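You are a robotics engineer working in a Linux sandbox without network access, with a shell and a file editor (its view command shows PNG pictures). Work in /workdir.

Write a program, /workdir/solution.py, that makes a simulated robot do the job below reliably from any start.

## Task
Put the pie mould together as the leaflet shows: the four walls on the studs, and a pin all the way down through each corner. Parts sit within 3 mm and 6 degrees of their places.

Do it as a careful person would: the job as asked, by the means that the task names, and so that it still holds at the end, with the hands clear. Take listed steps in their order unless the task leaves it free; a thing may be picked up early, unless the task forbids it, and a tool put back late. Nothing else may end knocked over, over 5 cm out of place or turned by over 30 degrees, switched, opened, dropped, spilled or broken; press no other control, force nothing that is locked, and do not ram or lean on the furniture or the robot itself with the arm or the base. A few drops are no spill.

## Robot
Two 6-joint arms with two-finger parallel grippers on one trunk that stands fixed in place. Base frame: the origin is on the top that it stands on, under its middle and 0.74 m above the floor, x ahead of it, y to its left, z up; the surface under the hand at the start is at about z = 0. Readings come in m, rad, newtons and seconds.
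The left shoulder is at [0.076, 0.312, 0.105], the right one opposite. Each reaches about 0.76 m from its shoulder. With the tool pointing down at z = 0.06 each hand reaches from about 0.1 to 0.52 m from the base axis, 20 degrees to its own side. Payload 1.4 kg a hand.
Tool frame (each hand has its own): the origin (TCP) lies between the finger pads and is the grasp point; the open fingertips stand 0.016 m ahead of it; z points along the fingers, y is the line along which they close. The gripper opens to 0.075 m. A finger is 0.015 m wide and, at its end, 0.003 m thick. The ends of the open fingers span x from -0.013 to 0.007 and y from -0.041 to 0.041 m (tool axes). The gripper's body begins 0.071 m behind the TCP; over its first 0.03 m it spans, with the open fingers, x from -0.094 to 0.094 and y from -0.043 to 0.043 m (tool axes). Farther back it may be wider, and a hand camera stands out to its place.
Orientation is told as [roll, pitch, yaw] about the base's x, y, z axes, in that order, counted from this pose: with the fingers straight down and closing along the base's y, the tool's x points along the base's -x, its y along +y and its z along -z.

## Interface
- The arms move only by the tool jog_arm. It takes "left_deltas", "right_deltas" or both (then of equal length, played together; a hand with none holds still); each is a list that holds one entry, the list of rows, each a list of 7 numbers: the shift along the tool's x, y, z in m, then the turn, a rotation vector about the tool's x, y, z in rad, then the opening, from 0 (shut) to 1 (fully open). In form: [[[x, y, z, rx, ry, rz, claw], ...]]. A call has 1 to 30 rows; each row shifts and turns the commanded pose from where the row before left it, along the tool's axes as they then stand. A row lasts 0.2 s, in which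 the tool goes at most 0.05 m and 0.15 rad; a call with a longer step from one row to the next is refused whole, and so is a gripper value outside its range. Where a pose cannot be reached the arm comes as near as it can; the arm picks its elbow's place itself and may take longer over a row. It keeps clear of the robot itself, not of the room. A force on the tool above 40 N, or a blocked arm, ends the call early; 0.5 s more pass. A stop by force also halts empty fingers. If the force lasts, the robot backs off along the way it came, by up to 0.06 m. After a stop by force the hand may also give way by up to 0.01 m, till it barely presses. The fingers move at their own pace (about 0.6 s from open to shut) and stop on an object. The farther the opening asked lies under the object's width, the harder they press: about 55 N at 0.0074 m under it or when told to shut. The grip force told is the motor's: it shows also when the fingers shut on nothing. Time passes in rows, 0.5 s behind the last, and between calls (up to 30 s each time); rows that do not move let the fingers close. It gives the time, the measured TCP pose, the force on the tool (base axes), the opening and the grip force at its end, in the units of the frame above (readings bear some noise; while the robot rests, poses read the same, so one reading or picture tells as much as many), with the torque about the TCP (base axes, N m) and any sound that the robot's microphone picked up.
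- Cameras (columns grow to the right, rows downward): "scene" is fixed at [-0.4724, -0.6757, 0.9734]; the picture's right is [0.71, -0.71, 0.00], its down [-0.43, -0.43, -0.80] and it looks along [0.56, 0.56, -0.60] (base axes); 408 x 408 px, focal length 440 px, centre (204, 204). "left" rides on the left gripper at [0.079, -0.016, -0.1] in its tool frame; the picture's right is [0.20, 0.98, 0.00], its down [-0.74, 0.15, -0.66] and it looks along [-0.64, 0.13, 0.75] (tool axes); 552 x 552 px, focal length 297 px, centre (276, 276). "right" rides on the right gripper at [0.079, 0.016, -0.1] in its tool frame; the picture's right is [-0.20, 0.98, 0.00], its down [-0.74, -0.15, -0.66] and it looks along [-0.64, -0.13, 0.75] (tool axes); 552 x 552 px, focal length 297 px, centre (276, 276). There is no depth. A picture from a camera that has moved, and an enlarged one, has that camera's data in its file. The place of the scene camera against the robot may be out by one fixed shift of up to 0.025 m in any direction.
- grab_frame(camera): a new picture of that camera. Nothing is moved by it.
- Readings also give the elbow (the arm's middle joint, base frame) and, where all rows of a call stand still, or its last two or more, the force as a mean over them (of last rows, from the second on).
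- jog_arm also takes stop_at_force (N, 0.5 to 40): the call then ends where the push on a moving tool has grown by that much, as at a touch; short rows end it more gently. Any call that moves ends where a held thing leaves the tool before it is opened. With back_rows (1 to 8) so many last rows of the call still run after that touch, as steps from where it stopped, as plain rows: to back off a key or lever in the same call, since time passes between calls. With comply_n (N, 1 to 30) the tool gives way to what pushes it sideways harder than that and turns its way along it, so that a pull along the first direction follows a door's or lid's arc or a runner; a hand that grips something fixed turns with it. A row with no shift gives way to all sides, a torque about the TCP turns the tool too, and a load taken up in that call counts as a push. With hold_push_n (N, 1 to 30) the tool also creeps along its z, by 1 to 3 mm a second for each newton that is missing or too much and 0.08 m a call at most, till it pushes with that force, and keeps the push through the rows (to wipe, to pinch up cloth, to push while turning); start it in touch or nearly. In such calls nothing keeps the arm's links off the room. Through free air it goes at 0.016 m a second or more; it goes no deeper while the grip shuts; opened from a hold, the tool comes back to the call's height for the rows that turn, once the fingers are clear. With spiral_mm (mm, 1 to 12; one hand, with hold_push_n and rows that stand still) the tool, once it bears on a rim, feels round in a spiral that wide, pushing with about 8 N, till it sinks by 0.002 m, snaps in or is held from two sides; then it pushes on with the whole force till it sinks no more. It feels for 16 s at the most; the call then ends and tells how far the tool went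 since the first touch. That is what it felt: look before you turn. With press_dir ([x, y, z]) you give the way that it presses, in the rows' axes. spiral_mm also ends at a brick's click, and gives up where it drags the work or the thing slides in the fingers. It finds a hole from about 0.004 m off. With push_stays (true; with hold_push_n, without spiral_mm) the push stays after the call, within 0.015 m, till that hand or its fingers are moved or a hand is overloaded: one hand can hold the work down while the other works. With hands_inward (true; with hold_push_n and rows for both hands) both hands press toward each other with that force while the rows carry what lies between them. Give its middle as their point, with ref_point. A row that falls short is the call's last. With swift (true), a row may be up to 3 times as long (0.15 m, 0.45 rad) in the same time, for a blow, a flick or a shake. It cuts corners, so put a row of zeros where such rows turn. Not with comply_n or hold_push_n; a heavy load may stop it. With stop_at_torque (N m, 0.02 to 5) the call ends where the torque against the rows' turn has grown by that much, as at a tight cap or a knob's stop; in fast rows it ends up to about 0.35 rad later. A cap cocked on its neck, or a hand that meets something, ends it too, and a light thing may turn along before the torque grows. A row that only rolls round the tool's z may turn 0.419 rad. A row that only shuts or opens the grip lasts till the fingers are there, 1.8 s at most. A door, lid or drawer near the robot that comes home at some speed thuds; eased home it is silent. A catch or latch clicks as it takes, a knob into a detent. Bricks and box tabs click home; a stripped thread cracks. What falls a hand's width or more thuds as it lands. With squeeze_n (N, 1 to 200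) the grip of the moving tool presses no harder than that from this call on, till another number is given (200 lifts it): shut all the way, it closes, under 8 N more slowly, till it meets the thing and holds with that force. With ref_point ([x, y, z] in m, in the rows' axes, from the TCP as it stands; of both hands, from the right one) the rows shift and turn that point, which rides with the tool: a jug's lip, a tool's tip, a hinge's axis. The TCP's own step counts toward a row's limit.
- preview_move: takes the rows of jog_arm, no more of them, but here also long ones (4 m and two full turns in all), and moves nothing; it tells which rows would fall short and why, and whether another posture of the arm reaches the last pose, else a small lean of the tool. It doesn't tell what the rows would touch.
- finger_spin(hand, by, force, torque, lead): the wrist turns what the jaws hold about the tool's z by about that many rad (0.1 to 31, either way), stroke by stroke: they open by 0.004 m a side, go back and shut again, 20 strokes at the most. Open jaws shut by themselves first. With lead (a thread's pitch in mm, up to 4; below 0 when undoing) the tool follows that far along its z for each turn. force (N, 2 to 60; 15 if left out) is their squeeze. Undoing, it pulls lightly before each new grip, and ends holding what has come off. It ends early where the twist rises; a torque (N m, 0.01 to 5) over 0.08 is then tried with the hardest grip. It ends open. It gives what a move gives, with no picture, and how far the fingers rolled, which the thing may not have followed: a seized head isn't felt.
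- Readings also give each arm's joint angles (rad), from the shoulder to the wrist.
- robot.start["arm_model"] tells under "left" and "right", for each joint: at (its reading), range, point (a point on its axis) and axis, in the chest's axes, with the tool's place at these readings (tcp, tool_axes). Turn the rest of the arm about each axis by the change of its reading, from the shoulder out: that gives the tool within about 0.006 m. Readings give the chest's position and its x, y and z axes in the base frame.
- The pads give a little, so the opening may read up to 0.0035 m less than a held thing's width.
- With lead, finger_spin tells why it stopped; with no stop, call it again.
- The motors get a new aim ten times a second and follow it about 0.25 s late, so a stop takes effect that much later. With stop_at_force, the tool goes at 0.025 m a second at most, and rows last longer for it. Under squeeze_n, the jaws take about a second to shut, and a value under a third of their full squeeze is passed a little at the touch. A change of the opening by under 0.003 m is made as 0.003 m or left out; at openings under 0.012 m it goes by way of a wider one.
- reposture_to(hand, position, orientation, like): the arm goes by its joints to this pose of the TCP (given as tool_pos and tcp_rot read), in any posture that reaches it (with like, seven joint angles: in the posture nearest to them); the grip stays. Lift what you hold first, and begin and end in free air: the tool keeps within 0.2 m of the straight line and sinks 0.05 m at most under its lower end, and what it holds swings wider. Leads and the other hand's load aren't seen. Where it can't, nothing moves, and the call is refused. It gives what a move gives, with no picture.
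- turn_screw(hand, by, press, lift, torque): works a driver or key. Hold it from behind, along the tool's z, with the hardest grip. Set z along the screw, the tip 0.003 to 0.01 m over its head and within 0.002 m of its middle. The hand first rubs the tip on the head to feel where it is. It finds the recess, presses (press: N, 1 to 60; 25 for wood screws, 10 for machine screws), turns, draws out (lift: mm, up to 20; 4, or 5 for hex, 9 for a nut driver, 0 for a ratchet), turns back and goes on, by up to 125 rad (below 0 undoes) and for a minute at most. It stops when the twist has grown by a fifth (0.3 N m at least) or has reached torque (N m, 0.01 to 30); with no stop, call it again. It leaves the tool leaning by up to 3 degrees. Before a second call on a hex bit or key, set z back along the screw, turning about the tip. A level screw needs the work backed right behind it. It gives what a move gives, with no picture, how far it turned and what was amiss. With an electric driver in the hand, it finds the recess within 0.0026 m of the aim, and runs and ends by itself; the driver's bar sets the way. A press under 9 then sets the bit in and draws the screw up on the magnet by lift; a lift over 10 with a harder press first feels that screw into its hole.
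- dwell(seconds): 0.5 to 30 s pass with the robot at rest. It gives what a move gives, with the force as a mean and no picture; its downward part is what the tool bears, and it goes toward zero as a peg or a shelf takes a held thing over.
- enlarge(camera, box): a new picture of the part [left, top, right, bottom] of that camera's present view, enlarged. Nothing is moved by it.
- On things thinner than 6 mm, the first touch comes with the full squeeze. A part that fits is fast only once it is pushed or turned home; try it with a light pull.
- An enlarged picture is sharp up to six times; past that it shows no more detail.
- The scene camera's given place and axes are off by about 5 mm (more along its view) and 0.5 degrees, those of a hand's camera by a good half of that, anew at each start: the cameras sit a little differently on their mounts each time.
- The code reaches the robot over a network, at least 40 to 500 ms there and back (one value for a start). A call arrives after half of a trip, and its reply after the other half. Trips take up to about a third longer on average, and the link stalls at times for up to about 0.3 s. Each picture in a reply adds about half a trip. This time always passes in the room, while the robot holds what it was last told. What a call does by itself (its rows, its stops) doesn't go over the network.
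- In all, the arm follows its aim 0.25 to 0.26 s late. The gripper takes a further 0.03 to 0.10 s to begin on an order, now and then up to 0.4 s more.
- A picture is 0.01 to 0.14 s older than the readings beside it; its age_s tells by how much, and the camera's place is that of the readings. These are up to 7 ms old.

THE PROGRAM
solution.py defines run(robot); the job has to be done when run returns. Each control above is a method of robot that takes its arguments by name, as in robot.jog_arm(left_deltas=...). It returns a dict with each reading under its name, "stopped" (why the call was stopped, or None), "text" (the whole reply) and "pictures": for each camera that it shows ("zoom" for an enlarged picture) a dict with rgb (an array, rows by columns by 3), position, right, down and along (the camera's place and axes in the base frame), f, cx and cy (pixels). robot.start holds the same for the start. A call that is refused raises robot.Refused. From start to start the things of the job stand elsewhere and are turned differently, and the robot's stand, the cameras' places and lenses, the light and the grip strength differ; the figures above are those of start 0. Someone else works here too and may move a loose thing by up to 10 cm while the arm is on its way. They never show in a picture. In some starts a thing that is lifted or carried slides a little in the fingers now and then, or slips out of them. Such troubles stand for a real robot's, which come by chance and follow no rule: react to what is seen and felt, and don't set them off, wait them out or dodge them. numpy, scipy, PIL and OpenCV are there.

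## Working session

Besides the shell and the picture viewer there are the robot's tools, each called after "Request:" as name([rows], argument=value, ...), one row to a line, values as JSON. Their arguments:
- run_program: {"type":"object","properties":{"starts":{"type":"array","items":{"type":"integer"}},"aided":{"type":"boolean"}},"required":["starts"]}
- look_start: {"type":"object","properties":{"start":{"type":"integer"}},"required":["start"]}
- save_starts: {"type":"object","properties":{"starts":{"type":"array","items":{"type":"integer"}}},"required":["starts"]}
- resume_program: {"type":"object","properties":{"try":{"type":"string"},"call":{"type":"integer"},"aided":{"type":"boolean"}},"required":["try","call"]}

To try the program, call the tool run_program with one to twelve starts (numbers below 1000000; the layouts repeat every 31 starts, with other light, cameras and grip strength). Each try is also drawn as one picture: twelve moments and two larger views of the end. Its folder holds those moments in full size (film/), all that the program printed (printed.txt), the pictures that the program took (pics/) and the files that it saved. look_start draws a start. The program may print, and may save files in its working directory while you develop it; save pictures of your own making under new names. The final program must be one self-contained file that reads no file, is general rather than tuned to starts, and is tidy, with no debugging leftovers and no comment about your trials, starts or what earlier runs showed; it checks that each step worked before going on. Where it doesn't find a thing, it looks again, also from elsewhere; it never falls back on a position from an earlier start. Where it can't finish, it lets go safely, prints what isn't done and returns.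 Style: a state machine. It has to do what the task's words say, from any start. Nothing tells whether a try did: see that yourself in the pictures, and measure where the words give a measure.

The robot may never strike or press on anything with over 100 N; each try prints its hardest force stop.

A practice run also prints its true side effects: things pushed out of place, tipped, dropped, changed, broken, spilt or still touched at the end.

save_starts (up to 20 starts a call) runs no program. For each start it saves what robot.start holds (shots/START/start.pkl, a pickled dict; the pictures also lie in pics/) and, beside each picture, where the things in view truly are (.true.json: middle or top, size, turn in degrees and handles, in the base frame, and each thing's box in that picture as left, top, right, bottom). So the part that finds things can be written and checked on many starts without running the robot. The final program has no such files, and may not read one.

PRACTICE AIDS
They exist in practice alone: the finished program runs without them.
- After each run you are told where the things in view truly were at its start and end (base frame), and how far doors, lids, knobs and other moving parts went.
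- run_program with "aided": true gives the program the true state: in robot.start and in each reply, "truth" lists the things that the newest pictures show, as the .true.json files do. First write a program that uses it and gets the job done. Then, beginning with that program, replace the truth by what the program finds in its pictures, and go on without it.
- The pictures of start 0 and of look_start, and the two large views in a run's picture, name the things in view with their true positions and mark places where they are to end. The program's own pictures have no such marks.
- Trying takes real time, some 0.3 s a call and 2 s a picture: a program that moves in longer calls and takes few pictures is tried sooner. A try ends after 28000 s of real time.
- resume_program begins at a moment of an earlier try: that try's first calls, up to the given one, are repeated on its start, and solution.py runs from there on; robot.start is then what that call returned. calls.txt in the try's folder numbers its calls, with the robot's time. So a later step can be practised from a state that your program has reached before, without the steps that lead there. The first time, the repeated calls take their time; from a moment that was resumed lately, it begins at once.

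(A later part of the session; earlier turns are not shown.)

```bash
cd /workdir; grep -v "glide\|route" runs/033_start185/log.txt | cut -c1-160 | sed -n 1,175p
```

```text
   0.0 SURVEY
  34.9    found floor0 [ 0.209 -0.059  0.007] yaw 160 tilt 0 None on None
  34.9    found parts board1 [ 0.3   -0.335  0.021] yaw -1 tilt 0 None on None
  34.9    found parts board2 [0.318 0.28  0.021] yaw -4 tilt 0 None on None
  34.9    found leaflet3 [0.641 0.289 0.126] yaw 10 tilt 0 None on None
  34.9    found long4 [ 0.491 -0.175  0.005] yaw -57 tilt -99 None on None
  34.9    found long5 [0.37  0.276 0.045] yaw 86 tilt -0 None on None
  34.9    found short6 [0.444 0.238 0.045] yaw -89 tilt 0 None on None
  34.9    found short7 [ 0.432 -0.4    0.043] yaw -84 tilt -3 None on None
  34.9    found pin8 [ 0.219 -0.419  0.052] yaw 90 tilt -0 None on parts board1
  34.9    found pin9 [0.244 0.37  0.053] yaw 88 tilt -0 None on parts board2
  34.9    found pin10 [0.281 0.317 0.053] yaw 85 tilt -0 None on parts board2
  34.9    found pin11 [ 0.26  -0.369  0.052] yaw 89 tilt -0 None on parts board1
  34.9 FETCH long5 left slot 1 cost 0.5 grip[0.0 0.4 52.2 0.0 180.0 0.0] 0.034
  67.2    v14 l x1.4 long5 q0.72 n269 d[-1.4 3.9 -2.0 0.9 0.5 -0.7] 
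  67.2   grasp left long5 grip[0.0 0.4 52.2 0.0 180.0 0.0] 0.034 up
  71.9    v15 l x1.0 long5 q0.60 n211 d[-0.6 -0.0 1.3 -1.0 -0.2 -0.1] 
  79.2    grip l 0 -> 0.0027 51.7
  81.6    v16 l x1.0 long5 q0.68 n89 d[0.0 1.2 -1.1 -0.4 -1.1 -0.1] hold[0.8 0.9 0.2 0.3 -0.9 -0.0]
  81.6 LINE_UP long5 left slot 1 cost 0.5 grip[0.0 0.4 52.2 0.0 180.0 0.0] 0.034
  87.9    v17 l x1.0 floor0 q0.81 n186 d[2.0 4.1 4.3 0.8 0.3 -0.4] 
  87.9    v17 l x1.0 long5 q0.73 n90 d[0.3 -0.5 -2.7 0.0 -0.4 0.2] hold[0.9 0.9 1.8 0.2 -1.6 -0.1]
 101.7    v18 r x2.6 floor0 q0.58 n210 d[0.8 -0.8 1.7 0.2 -0.2 0.0] 
 101.7    v18 r x2.6 long5 q0.69 n192 d[1.0 -0.9 -4.3 0.1 0.8 0.2] hold[-0.2 1.2 5.2 0.2 -0.6 -0.2]
 101.7    v19 l x1.4 floor0 q0.81 n176 d[-0.3 1.7 0.7 -0.0 0.1 0.0] 
 101.7    v19 l x1.4 long5 q0.80 n92 d[-0.5 -0.2 0.2 0.0 0.2 0.1] hold[0.0 1.2 5.5 0.3 -0.2 -0.3]
 108.6    v20 r x2.5 floor0 q0.60 n209 d[-0.1 0.0 0.3 0.3 -0.0 -0.0] 
 108.6    v20 r x2.5 long5 q0.66 n183 d[-0.3 -0.7 0.1 0.0 -0.1 -0.1] hold[0.4 1.2 5.6 0.3 -0.2 -0.3]
 108.6    v21 l x1.4 floor0 q0.74 n185 d[-0.8 0.7 -0.1 0.1 0.3 0.1] 
 108.6    v21 l x1.4 long5 q0.80 n93 d[0.0 -0.1 0.2 0.0 -0.0 -0.0] hold[0.2 1.2 5.7 0.3 -0.3 -0.3]
 114.4    v22 r x2.5 floor0 q0.61 n209 d[-0.0 0.0 0.2 0.3 -0.0 -0.0] 
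 114.4    v22 r x2.5 long5 q0.62 n177 d[0.3 -0.6 0.2 0.0 -0.2 0.0] hold[0.2 1.2 5.7 0.3 -0.4 -0.3]
 114.4    v23 l x1.4 floor0 q0.72 n188 d[-0.2 0.0 -0.2 -0.0 0.1 0.1] 
 114.4    v23 l x1.4 long5 q0.77 n93 d[-0.2 -0.1 0.2 0.0 0.1 -0.0] hold[0.2 1.2 5.8 0.3 -0.3 -0.4]
 114.4 LOWER
 118.5    v24 r x2.7 floor0 q0.56 n217 d[-0.0 0.1 0.1 0.3 -0.0 -0.0] 
 118.5    v24 r x2.7 long5 q0.58 n185 d[0.6 0.1 0.4 0.2 -0.1 -0.0] hold[-0.0 1.1 5.6 0.3 -0.4 -0.3]
 118.5    v25 l x1.4 floor0 q0.76 n158 d[-0.1 0.5 0.1 -0.2 0.0 0.1] 
 118.5    v25 l x1.4 long5 q0.77 n93 d[-0.1 0.1 0.1 0.0 0.0 0.0] hold[0.1 1.2 5.6 0.3 -0.3 -0.4]
 118.5    berth long5 1 -0.4 0.1 0.7 -0.1 -0.0 -0.0
 121.5    grip l 0.02 -> 0.0197 0.1
 123.9 CHECK
 123.9    v26 r x1.7 floor0 q0.65 n353 d[-0.4 -0.1 0.1 0.2 -0.1 0.0] 
 123.9    sits v26 long5 True q0.63 n164 d[0.1 -0.8 1.3 0.2 -0.2 -0.4] spin 180
 123.9 FETCH long4 right slot 0 cost 14.3 grip[0.0 -3.7 30.0 -80.0 0.0 0.0] 0.075
 138.6    v27 r x1.0 long4 q0.52 n221 d[0.5 -2.0 0.9 -1.0 -0.2 -0.2] 
 138.6   grasp right long4 grip[0.0 -3.7 30.0 -80.0 0.0 0.0] 0.075 gnd
 146.7    v28 r x1.0 long4 q0.64 n172 d[1.6 0.9 1.2 0.0 0.4 0.4] 
 153.4    grip r 0 -> 0.0636 52.3
 156.0    v29 r x1.0 long4 q0.63 n129 d[-1.8 1.4 1.9 -0.3 -0.0 -0.2] hold[-1.8 -1.5 1.8 -0.3 0.2 0.0]
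 156.0 HAND_OVER long4 right slot 0 cost 14.5 grip[0.0 -3.7 30.0 -80.0 0.0 0.0] 0.075
 162.0    v30 r x1.0 long4 q0.62 n131 d[-0.1 -0.4 -0.3 0.0 0.1 -0.2] hold[-1.8 -1.4 1.5 -0.3 0.3 0.0]
 166.9    v31 l x1.0 long4 q0.65 n188 d[-1.9 -0.9 -3.0 -0.1 0.4 0.2] hold[-1.8 -1.2 0.9 -0.1 0.5 0.1]
 166.9   grasp left long4 grip[40.0 0.4 52.2 0.0 180.0 0.0] 0.034 up
 170.8    v32 l x1.0 long4 q0.62 n140 d[-0.5 -0.3 -0.2 -0.6 0.1 -0.7] hold[-1.9 -1.2 1.0 -0.3 1.1 0.0]
 179.8    grip l 0 -> 0.0027 51.8
 181.0    grip r 0.0782 -> 0.0745 0.1
 189.3    v33 l x1.0 long4 q0.72 n92 d[1.2 1.0 -3.2 -0.2 -1.2 0.0] hold[0.1 0.8 1.3 0.2 -1.4 -0.0]
 189.3 LINE_UP long4 left slot 0 cost 14.5 grip[40.0 0.4 52.2 0.0 180.0 0.0] 0.034
 202.0    v34 l x1.0 floor0 q0.71 n199 d[-2.0 3.2 5.8 1.0 0.5 -0.2] 
 202.0    v34 l x1.0 long4 q0.82 n91 d[-0.5 -0.1 -0.0 0.0 0.5 0.2] hold[0.1 0.8 1.5 0.2 -1.3 -0.1]
 218.4    v35 r x1.7 floor0 q0.42 n285 d[0.9 0.1 0.6 0.3 0.0 0.1] 
 218.4    v35 r x1.7 long4 q0.52 n282 d[1.3 1.1 0.9 0.3 0.9 -0.1] hold[-2.0 0.9 1.6 0.2 -0.5 -0.2]
 218.4    v36 l x1.0 floor0 q0.71 n234 d[-1.8 1.5 1.8 0.3 0.3 -0.1] 
 218.4    v36 l x1.0 long4 q0.88 n89 d[0.1 -0.2 -0.1 -0.1 -0.1 0.0] hold[-1.3 0.8 0.8 0.1 -0.5 -0.3]
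 226.9    v37 r x1.7 floor0 q0.42 n283 d[0.0 -0.2 0.1 0.1 0.1 -0.0] 
 226.9    v37 r x1.7 long4 q0.51 n284 d[-0.0 1.0 0.3 0.2 0.2 -0.0] hold[-1.4 0.9 1.0 0.1 -0.4 -0.3]
 226.9    v38 l x1.0 floor0 q0.72 n234 d[-0.7 0.6 0.6 0.1 0.1 0.1] 
 226.9    v38 l x1.0 long4 q0.88 n89 d[0.0 -0.2 -0.1 -0.0 -0.0 -0.0] hold[-1.2 0.9 0.9 0.1 -0.5 -0.3]
 226.9 LOWER
 232.3    v39 r x1.7 floor0 q0.52 n251 d[-0.1 0.0 -0.1 0.2 0.1 0.0] 
 232.3    v39 r x1.7 long4 q0.50 n282 d[-0.1 0.7 0.7 0.1 0.2 -0.1] hold[-1.3 0.9 0.7 0.1 -0.3 -0.3]
 232.3    v40 l x1.0 floor0 q0.75 n199 d[-0.7 0.5 -0.1 -0.0 0.0 -0.0] 
 232.3    v40 l x1.0 long4 q0.76 n90 d[0.1 0.1 -0.3 0.1 -0.1 0.0] hold[-1.0 0.9 1.0 0.1 -0.4 -0.3]
 232.3    berth long4 0 -0.1 -0.5 0.4 0.2 -0.1 0.2
 236.7    grip l 0.02 -> 0.0197 0.1
 239.1 CHECK
 239.1    v41 r x1.0 floor0 q0.53 n265 d[-0.1 0.2 -0.5 -0.4 -0.0 0.1] 
 239.1    sits v41 long4 True q0.55 n306 d[-0.2 -0.2 0.9 0.3 0.1 -0.3] spin 0
 239.1 FETCH short6 left slot 0 cost 0.8 grip[-4.1 0.4 52.5 0.0 165.0 0.0] 0.034
 250.2    v42 l x1.6 short6 q0.60 n227 d[-0.1 -1.1 -1.1 -0.5 0.3 0.2] 
 250.2   grasp left short6 grip[-4.1 0.4 52.5 0.0 165.0 0.0] 0.034 up
 253.2    v43 l x1.0 short6 q0.65 n197 d[0.7 0.2 0.1 0.3 -0.2 -0.0] 
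 260.6    grip l 0 -> 0.0025 52.1
 262.9    v44 l x1.0 short6 q0.70 n111 d[1.1 1.0 0.9 0.0 -0.4 0.7] hold[-0.9 0.7 -0.7 -0.2 -0.4 -0.4]
 262.9 LINE_UP short6 left slot 0 cost 0.8 grip[-4.1 0.4 52.5 0.0 165.0 0.0] 0.034
 267.8    v45 l x1.0 floor0 q0.63 n406 d[0.4 4.1 -0.3 0.5 0.4 0.0] 
 267.8    v45 l x1.0 short6 q0.64 n111 d[-0.2 0.0 -0.3 -0.1 0.2 0.1] hold[-0.6 0.8 -0.8 -0.2 -0.2 -0.5]
 281.2    v46 r x1.9 floor0 q0.42 n249 UNSEEN d[0.9 0.1 1.5 0.2 -0.1 0.3] 
 281.2    v46 r x1.9 short6 q0.63 n151 d[0.8 -1.0 -0.8 -0.7 0.8 -0.3] hold[-1.2 1.0 0.2 -0.0 0.7 -0.5]
 281.2    v47 l x1.6 floor0 q0.52 n272 d[-0.6 0.7 0.1 -0.0 0.2 0.3] 
 281.2    v47 l x1.6 short6 q0.72 n114 d[-0.3 -0.2 0.0 -0.0 -0.3 -0.0] hold[-0.8 0.9 0.1 -0.0 0.4 -0.5]
 289.9    v48 r x2.0 floor0 q0.47 n243 d[0.1 0.0 1.8 -0.1 -0.2 0.2] 
 289.9    v48 r x2.0 short6 q0.61 n147 d[0.4 0.9 -0.2 0.1 -0.0 0.2] hold[-1.0 1.1 1.0 0.0 0.5 -0.5]
 289.9    v49 l x1.6 floor0 q0.51 n242 d[-0.1 1.0 0.5 0.1 0.1 -0.0] 
 289.9    v49 l x1.6 short6 q0.62 n103 d[-0.6 0.0 0.2 0.0 0.2 0.1] hold[-0.9 1.1 0.6 -0.0 0.6 -0.5]
 299.0    v50 r x2.0 floor0 q0.45 n239 d[0.1 0.3 0.3 0.0 -0.2 0.2] 
 299.0    v50 r x2.0 short6 q0.59 n146 d[0.4 0.5 0.5 0.1 -0.1 0.1] hold[-0.9 1.0 0.5 -0.0 0.5 -0.5]
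 299.0    v51 l x1.6 floor0 q0.52 n236 d[-0.2 0.5 -0.2 -0.1 0.1 -0.1] 
 299.0    v51 l x1.6 short6 q0.62 n101 d[-0.5 -0.1 0.2 -0.0 0.1 0.1] hold[-0.8 1.0 0.5 -0.0 0.5 -0.5]
 299.0 LOWER
 305.1    v52 r x2.1 floor0 q0.47 n222 d[0.1 0.4 0.3 0.1 -0.1 0.2] 
 305.1    v52 r x2.1 short6 q0.49 n137 d[0.7 -0.2 0.3 -0.0 -0.2 -0.0] hold[-1.0 1.0 0.5 -0.0 0.4 -0.5]
 305.1    v53 l x1.6 floor0 q0.47 n209 d[0.0 -0.2 -0.0 -0.0 0.2 -0.2] 
 305.1    v53 l x1.6 short6 q0.62 n80 d[-0.6 0.1 0.1 0.1 0.1 0.1] hold[-0.8 1.0 0.3 -0.1 0.5 -0.4]
 305.1    berth short6 0 0.5 0.4 0.0 0.0 -0.3 -0.0
 310.4    grip l 0.02 -> 0.0204 0.0
 312.8 CHECK
 312.8    v54 r x2.0 floor0 q0.41 n233 UNSEEN d[-0.0 0.0 0.0 0.1 -0.0 0.0] 
 312.8    sits v54 short6 True q0.50 n178 d[1.1 0.3 0.0 -0.0 0.3 -0.1] spin 90
 312.8 FETCH short7 right slot 1 cost 1.4 grip[-8.0 0.4 53.5 0.0 150.0 0.0] 0.034
 324.3    v55 r x1.5 short7 q0.46 n196 d[1.7 1.8 1.8 3.3 0.1 -0.7] 
 324.3   grasp right short7 grip[-8.0 0.4 53.5 0.0 150.0 0.0] 0.034 up
 331.2    v56 r x1.0 short7 q0.65 n203 d[0.5 -0.3 -0.8 -0.0 -0.6 0.1] 
 340.0    grip r 0 -> 0.0025 52.0
 342.4    v57 r x1.0 short7 q0.63 n117 d[0.3 0.6 0.8 -0.3 0.1 0.2] hold[-0.7 0.6 -0.4 0.1 0.1 -0.2]
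 342.4 LINE_UP short7 right slot 1 cost 1.3 grip[-8.0 0.4 53.5 0.0 150.0 0.0] 0.034
 352.6    v58 r x1.0 floor0 q0.63 n412 d[1.7 -2.6 0.0 -0.3 -0.2 -0.3] 
 352.6    v58 r x1.0 short7 q0.73 n117 d[-0.3 0.1 -0.0 0.3 0.1 -0.3] hold[-0.6 0.5 -0.5 0.0 0.2 -0.1]
 365.6    v59 l x2.6 floor0 q0.28 n333 UNSEEN d[6.0 -0.1 -3.7 -0.6 0.6 -0.8] 
 365.6    v59 l x2.6 short7 q0.59 n210 d[0.3 7.1 -4.7 -0.6 -0.4 -1.3] hold[1.7 8.4 3.6 1.3 -0.2 0.7]
 365.6    v60 r x1.5 floor0 q0.48 n271 d[-0.2 -0.7 -0.2 0.0 0.0 -0.2] 
 365.6    v60 r x1.5 short7 q0.13 n146 UNSEEN d[0.8 0.6 2.9 -0.6 0.7 0.0] hold[1.3 8.4 4.0 1.3 -0.2 0.8]
 372.8    v61 l x2.7 floor0 q0.20 n295 UNSEEN d[2.4 -1.7 -5.4 -0.9 -0.4 0.4] 
 372.8    v61 l x2.7 short7 q0.50 n207 d[0.2 -1.4 0.9 0.9 -0.1 0.8] hold[1.1 8.3 2.8 1.1 0.0 0.7]
 372.8    v62 r x1.5 floor0 q0.56 n247 d[-0.5 -1.0 0.1 0.0 0.0 0.1] 
 372.8    v62 r x1.5 short7 q0.12 n151 UNSEEN d[0.9 0.6 2.1 -0.9 0.2 0.2] hold[0.7 8.3 2.9 1.1 -0.1 0.7]
 380.8    v63 l x2.7 floor0 q0.23 n296 UNSEEN d[-0.1 -1.4 -4.0 -1.1 -0.4 -0.2] 
 380.8    v63 l x2.7 short7 q0.59 n207 d[0.2 -0.6 -0.2 0.6 -0.0 0.3] hold[0.5 8.3 3.0 1.0 -0.0 0.7]
 380.8    v64 r x1.5 floor0 q0.54 n240 d[-0.1 -0.7 0.0 0.0 0.0 0.1] 
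 380.8    v64 r x1.5 short7 q0.14 n148 UNSEEN d[-0.1 0.7 2.4 -0.7 0.6 0.2] hold[0.4 8.3 3.0 0.9 -0.0 0.7]
 391.0    v65 l x2.8 floor0 q0.27 n299 UNSEEN d[-0.2 -1.9 -2.9 -0.5 -0.3 0.1] 
 391.0    v65 l x2.8 short7 q0.58 n209 d[-0.9 1.1 -0.4 0.7 0.1 0.2] hold[0.7 8.3 2.8 0.9 0.0 0.7]
 391.0    v66 r x1.5 floor0 q0.52 n221 d[-1.5 0.2 0.0 0.1 -0.1 0.4] 
 391.0    v66 r x1.5 short7 q0.10 n147 UNSEEN d[-0.6 0.4 -2.0 -0.0 0.1 0.5] hold[0.7 8.3 2.8 0.8 0.1 0.7]
 400.8    v67 l x2.8 floor0 q0.26 n295 UNSEEN d[0.2 -1.7 -3.7 -0.9 -0.2 0.0] 
 400.8    v67 l x2.8 short7 q0.59 n206 d[-0.7 0.3 -0.6 0.4 0.1 0.1] hold[1.1 8.3 2.8 0.8 0.3 0.7]
 400.8    v68 r x1.5 floor0 q0.54 n223 d[-0.8 -0.5 0.1 -0.0 -0.1 0.1] 
 400.8    v68 r x1.5 short7 q0.11 n149 UNSEEN d[-0.9 0.8 -2.0 -0.1 -0.6 0.6] hold[0.9 8.3 2.8 0.7 0.2 0.7]
 410.3    v69 l x2.8 floor0 q0.24 n293 UNSEEN d[0.1 -1.2 -3.6 -1.0 -0.2 -0.3] 
 410.3    v69 l x2.8 short7 q0.60 n205 d[-0.9 0.5 -0.3 0.3 0.1 0.0] hold[1.4 8.3 2.5 0.7 0.3 0.8]
 410.3    v70 r x1.5 floor0 q0.51 n220 d[-0.8 -0.4 0.1 0.0 -0.2 0.2] 
 410.3    v70 r x1.5 short7 q0.10 n151 UNSEEN d[-0.5 0.8 -2.1 -0.1 -0.6 0.6] hold[1.3 8.3 2.5 0.7 0.3 0.8]
 420.2    v71 l x2.8 floor0 q0.25 n291 UNSEEN d[-0.3 -1.0 -4.0 -0.9 0.2 0.5] 
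 420.2    v71 l x2.8 short7 q0.60 n207 d[-0.8 0.3 -0.3 0.3 0.0 0.0] hold[1.7 8.3 2.3 0.7 0.3 0.8]
 420.2    v72 r x1.5 floor0 q0.50 n223 d[-1.4 -0.9 0.1 0.1 -0.1 -0.1] 
 420.2    v72 r x1.5 short7 q0.15 n144 UNSEEN d[0.3 -0.7 -2.8 -0.2 -0.6 -0.4] hold[1.2 8.3 2.5 0.7 0.2 0.8]
 429.5    v73 l x2.8 floor0 q0.31 n304 UNSEEN d[0.7 -0.7 -4.0 -0.7 -0.1 -0.1] 
 429.5    v73 l x2.8 short7 q0.61 n207 d[-0.5 0.2 0.1 0.3 0.0 -0.2] hold[1.3 8.3 2.1 0.6 0.3 0.9]
 429.5    v74 r x1.5 floor0 q0.55 n221 d[-1.0 -0.5 -0.2 0.3 -0.3 -0.1] 
 429.5    v74 r x1.5 short7 q0.14 n149 UNSEEN d[0.7 -0.1 -3.6 -0.6 -0.6 0.2] hold[0.9 8.3 2.3 0.6 0.3 0.9]
 429.5 PRINT Setback in line_up: the short wall does not line up.
 429.5 RECOVER
 439.2    v75 r x1.0 short7 q0.70 n117 d[-0.4 0.6 3.4 0.1 0.0 -0.2] hold[-0.5 0.3 -0.6 -0.0 0.3 0.2]
 439.2 LINE_UP short7 right slot 1 cost 1.3 grip[-8.0 0.4 53.5 0.0 150.0 0.0] 0.034
 441.2    v76 r x1.0 floor0 q0.37 n399 UNSEEN d[4.9 2.1 -0.9 0.6 -1.2 0.4] 
 441.2    v76 r x1.0 short7 q0.72 n116 d[-0.1 0.0 0.1 0.0 0.0 0.0] hold[-0.4 0.3 -0.7 -0.1 0.3 0.2]
 453.6    v77 l x2.3 floor0 q0.43 n336 d[4.9 1.6 -1.9 -0.4 -0.8 -0.7] 
 453.6    v77 l x2.3 short7 q0.66 n161 d[0.3 -2.5 -0.4 -0.7 0.0 0.2] hold[-0.5 0.3 -0.4 0.0 0.2 0.1]
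 453.6    v78 r x1.5 floor0 q0.26 n229 UNSEEN d[0.7 -0.2 -0.9 0.4 -0.0 0.3] 
 453.6    v78 r x1.5 short7 q0.68 n118 d[-0.2 0.1 0.1 0.1 0.0 0.0] hold[-0.5 0.3 -0.5 -0.0 0.3 0.1]
 458.1    v79 l x2.3 floor0 q0.49 n314 d[0.3 0.1 -0.3 -0.3 -0.3 -0.2] 
 458.1    v79 l x2.3 short7 q0.70 n149 d[0.4 -0.4 -0.1 -0.2 0.0 -0.1] hold[-0.6 0.4 -0.3 0.0 0.3 0.1]
 458.1    v80 r x1.5 floor0 q0.30 n226 UNSEEN d[-0.2 -0.1 -0.9 0.0 0.3 -0.1] 
 458.1    v80 r x1.5 short7 q0.68 n118 d[-0.3 0.1 0.1 0.1 -0.0 0.0] hold[-0.5 0.4 -0.4 -0.0 0.3 0.1]
 464.4    v81 l x2.5 floor0 q0.42 n337 d[-0.1 -0.0 -0.3 -0.3 -0.0 -0.0] 
 464.4    v81 l x2.5 short7 q0.67 n139 d[-0.2 0.2 0.0 -0.3 0.1 0.1] hold[-0.4 0.4 -0.5 0.0 0.3 0.0]
 464.4    v82 r x1.5 floor0 q0.33 n237 UNSEEN d[0.1 0.6 -0.5 0.3 0.0 -0.3] 
 464.4    v82 r x1.5 short7 q0.63 n102 d[-0.1 0.1 0.3 0.1 -0.2 0.0] hold[-0.4 0.4 -0.7 0.0 0.2 0.0]
 468.9    v83 l x2.5 floor0 q0.40 n341 UNSEEN d[0.2 0.0 -0.1 -0.2 -0.1 -0.2] 
 468.9    v83 l x2.5 short7 q0.64 n140 d[-0.1 0.3 -0.0 -0.2 0.3 -0.0] hold[-0.4 0.4 -0.6 0.0 0.4 0.0]
 468.9    v84 r x1.5 floor0 q0.33 n240 UNSEEN d[0.0 0.6 -0.6 0.3 0.1 -0.3] 
 468.9    v84 r x1.5 short7 q0.63 n102 d[0.0 0.1 0.1 0.1 -0.2 -0.0] hold[-0.4 0.4 -0.8 0.0 0.2 0.0]
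 468.9 PRINT Setback in line_up: the mould floor is not where it should be.
 468.9 RECOVER
```

View /workdir/runs/033_start185/film.png

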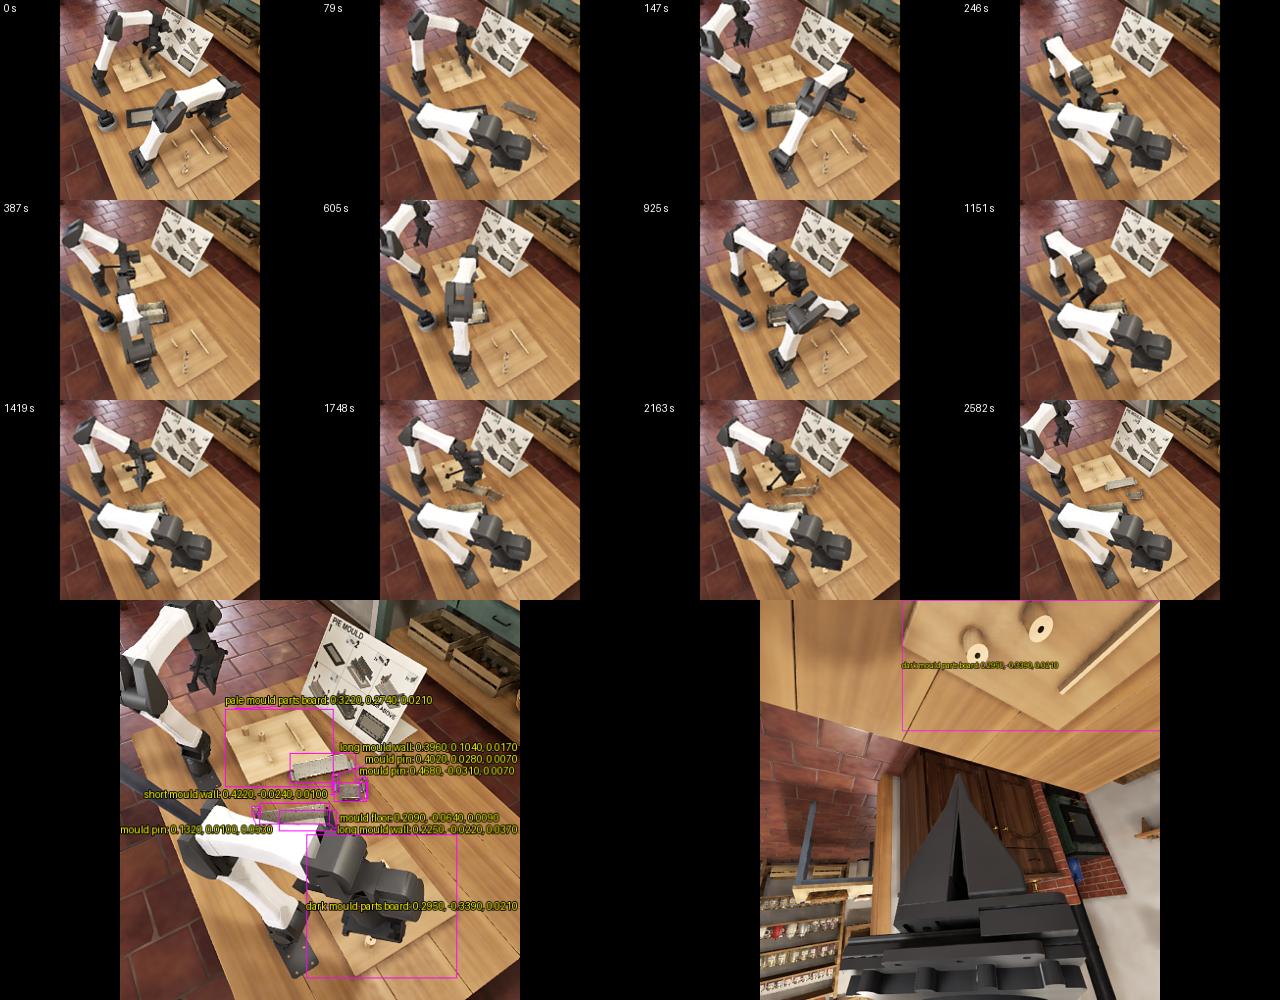

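```bash
cd /workdir; grep -v "route" runs/033_start185/log.txt | awk '$1>468 && $1<640' | cut -c1-150 | head -150
```

```text
 468.9    glide r miss [0.4 0.1 0.4] 0.2deg F [-0.  2. -0.]
 468.9    v83 l x2.5 floor0 q0.40 n341 UNSEEN d[0.2 0.0 -0.1 -0.2 -0.1 -0.2] 
 468.9    v83 l x2.5 short7 q0.64 n140 d[-0.1 0.3 -0.0 -0.2 0.3 -0.0] hold[-0.4 0.4 -0.6 0.0 0.4 0.0]
 468.9    v84 r x1.5 floor0 q0.33 n240 UNSEEN d[0.0 0.6 -0.6 0.3 0.1 -0.3] 
 468.9    v84 r x1.5 short7 q0.63 n102 d[0.0 0.1 0.1 0.1 -0.2 -0.0] hold[-0.4 0.4 -0.8 0.0 0.2 0.0]
 468.9 PRINT Setback in line_up: the mould floor is not where it should be.
 468.9 RECOVER
 478.7    glide r miss [-0.1  0.1  2.4] 0.4deg F [ 0. -0. -0.]
 478.7    v85 r x1.0 short7 q0.69 n116 d[0.1 0.4 -0.1 0.1 0.0 -0.1] hold[-0.4 0.3 -0.6 -0.0 0.2 0.1]
 478.7 LINE_UP short7 right slot 1 cost 1.3 grip[-8.0 0.4 53.5 0.0 150.0 0.0] 0.034
 480.6    v86 r x1.0 floor0 q0.46 n415 d[1.7 0.0 -0.2 0.4 -0.3 0.4] 
 480.6    v86 r x1.0 short7 q0.73 n116 d[-0.1 0.0 0.0 0.0 -0.0 0.0] hold[-0.3 0.2 -0.7 -0.0 0.2 0.1]
 484.3    glide r miss [-0.5 -3.4 -2.8] 1.1deg F [ 0.  0. -2.]
 485.7    glide r miss [ 0.2 -1.2 -0.5] 0.4deg F [-0.  0. -1.]
 487.4    glide r miss [-0.3 -1.4 -2.1] 0.4deg F [-0.  3. -1.]
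 488.8    glide r miss [-0.8 -1.  -0.7] 0.4deg F [-0. -1. -2.]
 495.2    v87 l x2.4 floor0 q0.48 n234 d[2.4 -1.1 -2.4 -0.3 -0.5 -0.6] 
 495.2    v87 l x2.4 short7 q0.63 n113 d[-1.5 0.3 -0.3 -0.0 0.8 0.2] hold[-0.2 0.3 -0.8 -0.0 0.9 0.1]
 495.2    v88 r x1.5 floor0 q0.30 n235 UNSEEN d[0.5 0.9 -0.5 0.2 -0.2 -0.1] 
 495.2    v88 r x1.5 short7 q0.71 n120 d[0.6 0.1 0.1 0.0 -0.6 0.0] hold[-0.3 0.3 -0.8 -0.0 0.3 0.1]
 500.3    glide r miss [-0.8  0.2 -0.2] 0.1deg F [-0.  0. -1.]
 500.3    v89 l x2.4 floor0 q0.45 n245 d[0.4 0.4 -0.2 0.1 -0.2 -0.5] 
 500.3    v89 l x2.4 short7 q0.61 n103 d[-0.8 -0.1 -0.1 -0.0 0.6 0.2] hold[-0.3 0.3 -0.9 -0.0 0.8 0.0]
 500.3    v90 r x1.5 floor0 q0.27 n236 UNSEEN d[0.3 -0.1 -0.7 0.5 0.1 0.3] 
 500.3    v90 r x1.5 short7 q0.68 n120 d[0.5 0.0 0.0 0.0 -0.5 -0.0] hold[-0.3 0.3 -0.8 -0.1 0.3 0.0]
 505.8    glide r miss [ 0.1 -1.  -0.1] 0.3deg F [-1. -0. -0.]
 507.1    glide r miss [0.3 0.2 0. ] 0.2deg F [-0.  2.  0.]
 507.1    v91 l x2.4 floor0 q0.48 n239 d[-0.0 -0.2 -0.3 -0.1 -0.2 -0.2] 
 507.1    v91 l x2.4 short7 q0.59 n85 d[-0.6 0.5 -0.0 0.0 0.5 0.3] hold[-0.3 0.3 -0.9 -0.1 0.8 0.0]
 507.1    v92 r x1.5 floor0 q0.33 n238 UNSEEN d[-0.3 0.4 -0.6 0.3 0.2 -0.2] 
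 507.1    v92 r x1.5 short7 q0.62 n102 d[0.5 0.0 0.0 0.0 -0.5 -0.1] hold[-0.3 0.3 -0.9 -0.1 0.3 0.0]
 507.1 LOWER
 513.3    glide r miss [-0.4  2.7 13. ] 1.2deg F [-2. -2.  9.]
 513.3 PRINT Setback in lower: the short wall does not go down.
 513.3 RECOVER
 521.3    glide r miss [-0.   0.6  0.3] 0.3deg F [ 1. -3. -3.]
 521.3    v93 r x1.0 short7 q0.70 n116 d[-0.5 0.3 -0.2 0.1 0.8 -0.0] hold[-0.4 0.2 -0.7 -0.1 1.1 0.0]
 521.3 LINE_UP short7 right slot 1 cost 1.3 grip[-8.0 0.4 53.5 0.0 150.0 0.0] 0.034
 523.2    v94 r x1.0 floor0 q0.48 n377 d[1.2 0.2 -0.2 0.2 -0.3 0.2] 
 523.2    v94 r x1.0 short7 q0.74 n116 d[-0.1 -0.0 0.0 -0.0 0.1 -0.0] hold[-0.4 0.2 -0.8 -0.0 1.2 0.1]
 526.8    glide r miss [-0.6 -3.6 -3.2] 1.2deg F [-0. -1. -1.]
 528.1    glide r miss [-0.2 -0.4 -1. ] 0.3deg F [ 1.  1. -1.]
 529.7    glide r miss [ 0.2 -1.4 -1. ] 0.5deg F [ 0. -1. -1.]
 531.1    glide r miss [ 0.  -0.7  0.3] 0.1deg F [ 0. -0. -1.]
 537.2    v95 l x2.1 floor0 q0.45 n254 d[2.8 -1.0 -2.0 -0.2 -0.3 -0.6] 
 537.2    v95 l x2.1 short7 q0.65 n115 d[-1.3 -0.3 -0.2 -0.2 0.6 0.1] hold[-0.3 0.2 -0.9 -0.0 1.7 0.0]
 537.2    v96 r x1.5 floor0 q0.30 n228 UNSEEN d[-0.3 -0.0 -0.5 -0.0 0.3 -0.1] 
 537.2    v96 r x1.5 short7 q0.69 n117 d[0.5 0.1 0.1 0.0 -0.6 -0.0] hold[-0.4 0.3 -0.9 -0.0 1.2 0.0]
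 542.3    glide r miss [-0.  -1.3 -0. ] 0.2deg F [-1. -2. -4.]
 543.6    glide r miss [-0.  -0.9  0. ] 0.2deg F [-2.  1. -1.]
 543.6    v97 l x2.1 floor0 q0.45 n273 d[-0.3 -0.1 0.0 0.1 -0.1 -0.3] 
 543.6    v97 l x2.1 short7 q0.65 n111 d[-0.8 0.7 -0.2 0.0 0.5 0.3] hold[-0.3 0.3 -1.0 -0.0 1.6 -0.0]
 543.6    v98 r x1.5 floor0 q0.26 n232 UNSEEN d[0.3 0.4 -0.6 0.4 -0.0 0.2] 
 543.6    v98 r x1.5 short7 q0.70 n117 d[0.5 0.0 0.0 0.0 -0.4 -0.0] hold[-0.3 0.3 -1.0 -0.0 1.2 -0.0]
 548.6    glide r miss [ 0.3 -0.4 -0.2] 0.1deg F [ 1.  0. -1.]
 548.6    v99 l x2.1 floor0 q0.45 n275 d[0.1 0.3 -0.1 -0.0 -0.1 -0.5] 
 548.6    v99 l x2.1 short7 q0.63 n109 d[-0.6 -0.4 -0.2 -0.2 0.5 0.0] hold[-0.3 0.3 -1.0 -0.0 1.5 -0.0]
 548.6    v100 r x1.5 floor0 q0.31 n224 UNSEEN d[-0.4 1.2 -0.6 -0.0 0.3 -0.1] 
 548.6    v100 r x1.5 short7 q0.70 n117 d[0.4 0.0 -0.0 0.1 -0.4 -0.1] hold[-0.3 0.3 -0.9 -0.0 1.1 -0.0]
 554.5    glide r miss [-0.8 -0.6 -2.1] 0.4deg F [-1. -0. -1.]
 556.1    glide r miss [-0.8 -0.2 -0.3] 0.2deg F [-2. -4. -4.]
 557.5    glide r miss [-0.3  1.   0.6] 0.2deg F [ 1.  2. -1.]
 558.8    glide r miss [-0.2 -0.2 -1. ] 0.1deg F [-2. -4. -3.]
 558.8    v101 l x2.1 floor0 q0.49 n307 d[-0.0 -0.4 -0.2 -0.0 -0.2 -0.1] 
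 558.8    v101 l x2.1 short7 q0.56 n87 d[-0.5 0.4 0.1 -0.0 0.5 0.2] hold[-0.3 0.3 -1.1 -0.0 1.5 -0.0]
 558.8    v102 r x1.5 floor0 q0.30 n236 UNSEEN d[-0.2 0.6 -0.6 0.4 -0.0 -0.0] 
 558.8    v102 r x1.5 short7 q0.64 n98 d[0.5 0.1 0.1 0.0 -0.5 -0.0] hold[-0.3 0.3 -1.0 -0.0 1.1 -0.0]
 564.5    glide r miss [-0.1  0.3 -0.1] 0.3deg F [-1. -1. -2.]
 564.5    v103 l x2.1 floor0 q0.52 n306 d[-0.1 -0.3 0.0 -0.0 -0.2 -0.1] 
 564.5    v103 l x2.1 short7 q0.58 n88 d[-0.4 -0.4 0.1 -0.1 0.5 -0.0] hold[-0.4 0.3 -1.1 -0.0 1.5 -0.0]
 564.5    v104 r x1.5 floor0 q0.32 n236 UNSEEN d[-0.0 0.7 -0.7 0.2 0.2 -0.2] 
 564.5    v104 r x1.5 short7 q0.63 n100 d[0.2 0.1 -0.0 0.0 -0.4 0.0] hold[-0.3 0.3 -1.1 -0.0 1.1 -0.0]
 564.5 LOWER
 570.8    glide r miss [-0.1  2.4 13. ] 1.2deg F [-1. -2.  9.]
 570.8 PRINT Setback in lower: the short wall does not go down.
 570.8 RECOVER
 578.3    glide r miss [-0.   0.3  0.7] 0.3deg F [1. 1. 0.]
 578.3 SET_ASIDE short7 right slot 1 cost 1.3 grip[-8.0 0.4 53.5 0.0 150.0 0.0] 0.034
 606.5    glide r miss [-1.6 -2.6 -3. ] 0.9deg F [-2. -1. -2.]
 607.9    glide r miss [-1. -1. -2.] 0.5deg F [ 2.  4. -1.]
 613.8    v105 l x2.7 floor0 q0.49 n225 d[0.3 0.6 1.4 0.2 0.4 -0.2] 
 613.8    v105 l x2.7 short7 q0.61 n173 d[-2.2 0.6 -1.5 -0.3 1.7 -0.1] hold[0.5 0.3 -0.5 0.3 2.7 -0.0]
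 613.8    v106 r x1.0 floor0 q0.00 n0 UNSEEN d[0.0 -0.0 0.0 0.0 -0.0 -0.0] 
 613.8    v106 r x1.0 short7 q0.67 n117 d[1.4 0.3 0.9 0.4 -0.6 0.1] hold[-0.6 0.3 -0.8 0.1 2.0 0.0]
 618.3    glide r miss [-1.  -1.2 -3.5] 0.8deg F [-3. -3. -2.]
 619.7    glide r miss [-0.3 -1.  -1.4] 0.3deg F [ 1.  1. -1.]
 621.1    glide r miss [ 0.6  0.1 -0.1] 0.0deg F [ 2.  0. -1.]
 623.3    glide r miss [ 0.2 -0.2  0.3] 0.1deg F [-2.  0.  0.]
 625.6    glide r miss [1.1 0.6 3.3] 0.4deg F [-2. -2. -0.]
 625.6    berth short7 None -138.5 -62.7 -6.1 -0.2 0.0 -167.3
 627.0    grip r 0.023 -> 0.0235 0.0
 629.4    glide r miss [1.4 3.9 5.8] 1.6deg F [-4. -3. -0.]
 629.4 FETCH short7 left slot 1 cost 0.8 grip[8.0 0.4 53.5 173.9 0.0 -46.6] 0.034
 638.4    v107 l x1.7 short7 q0.65 n257 d[1.5 0.5 -0.4 -0.2 -0.2 0.2] 
 638.4   grasp left short7 grip[8.0 0.4 53.5 173.9 0.0 -46.6] 0.034 up
```

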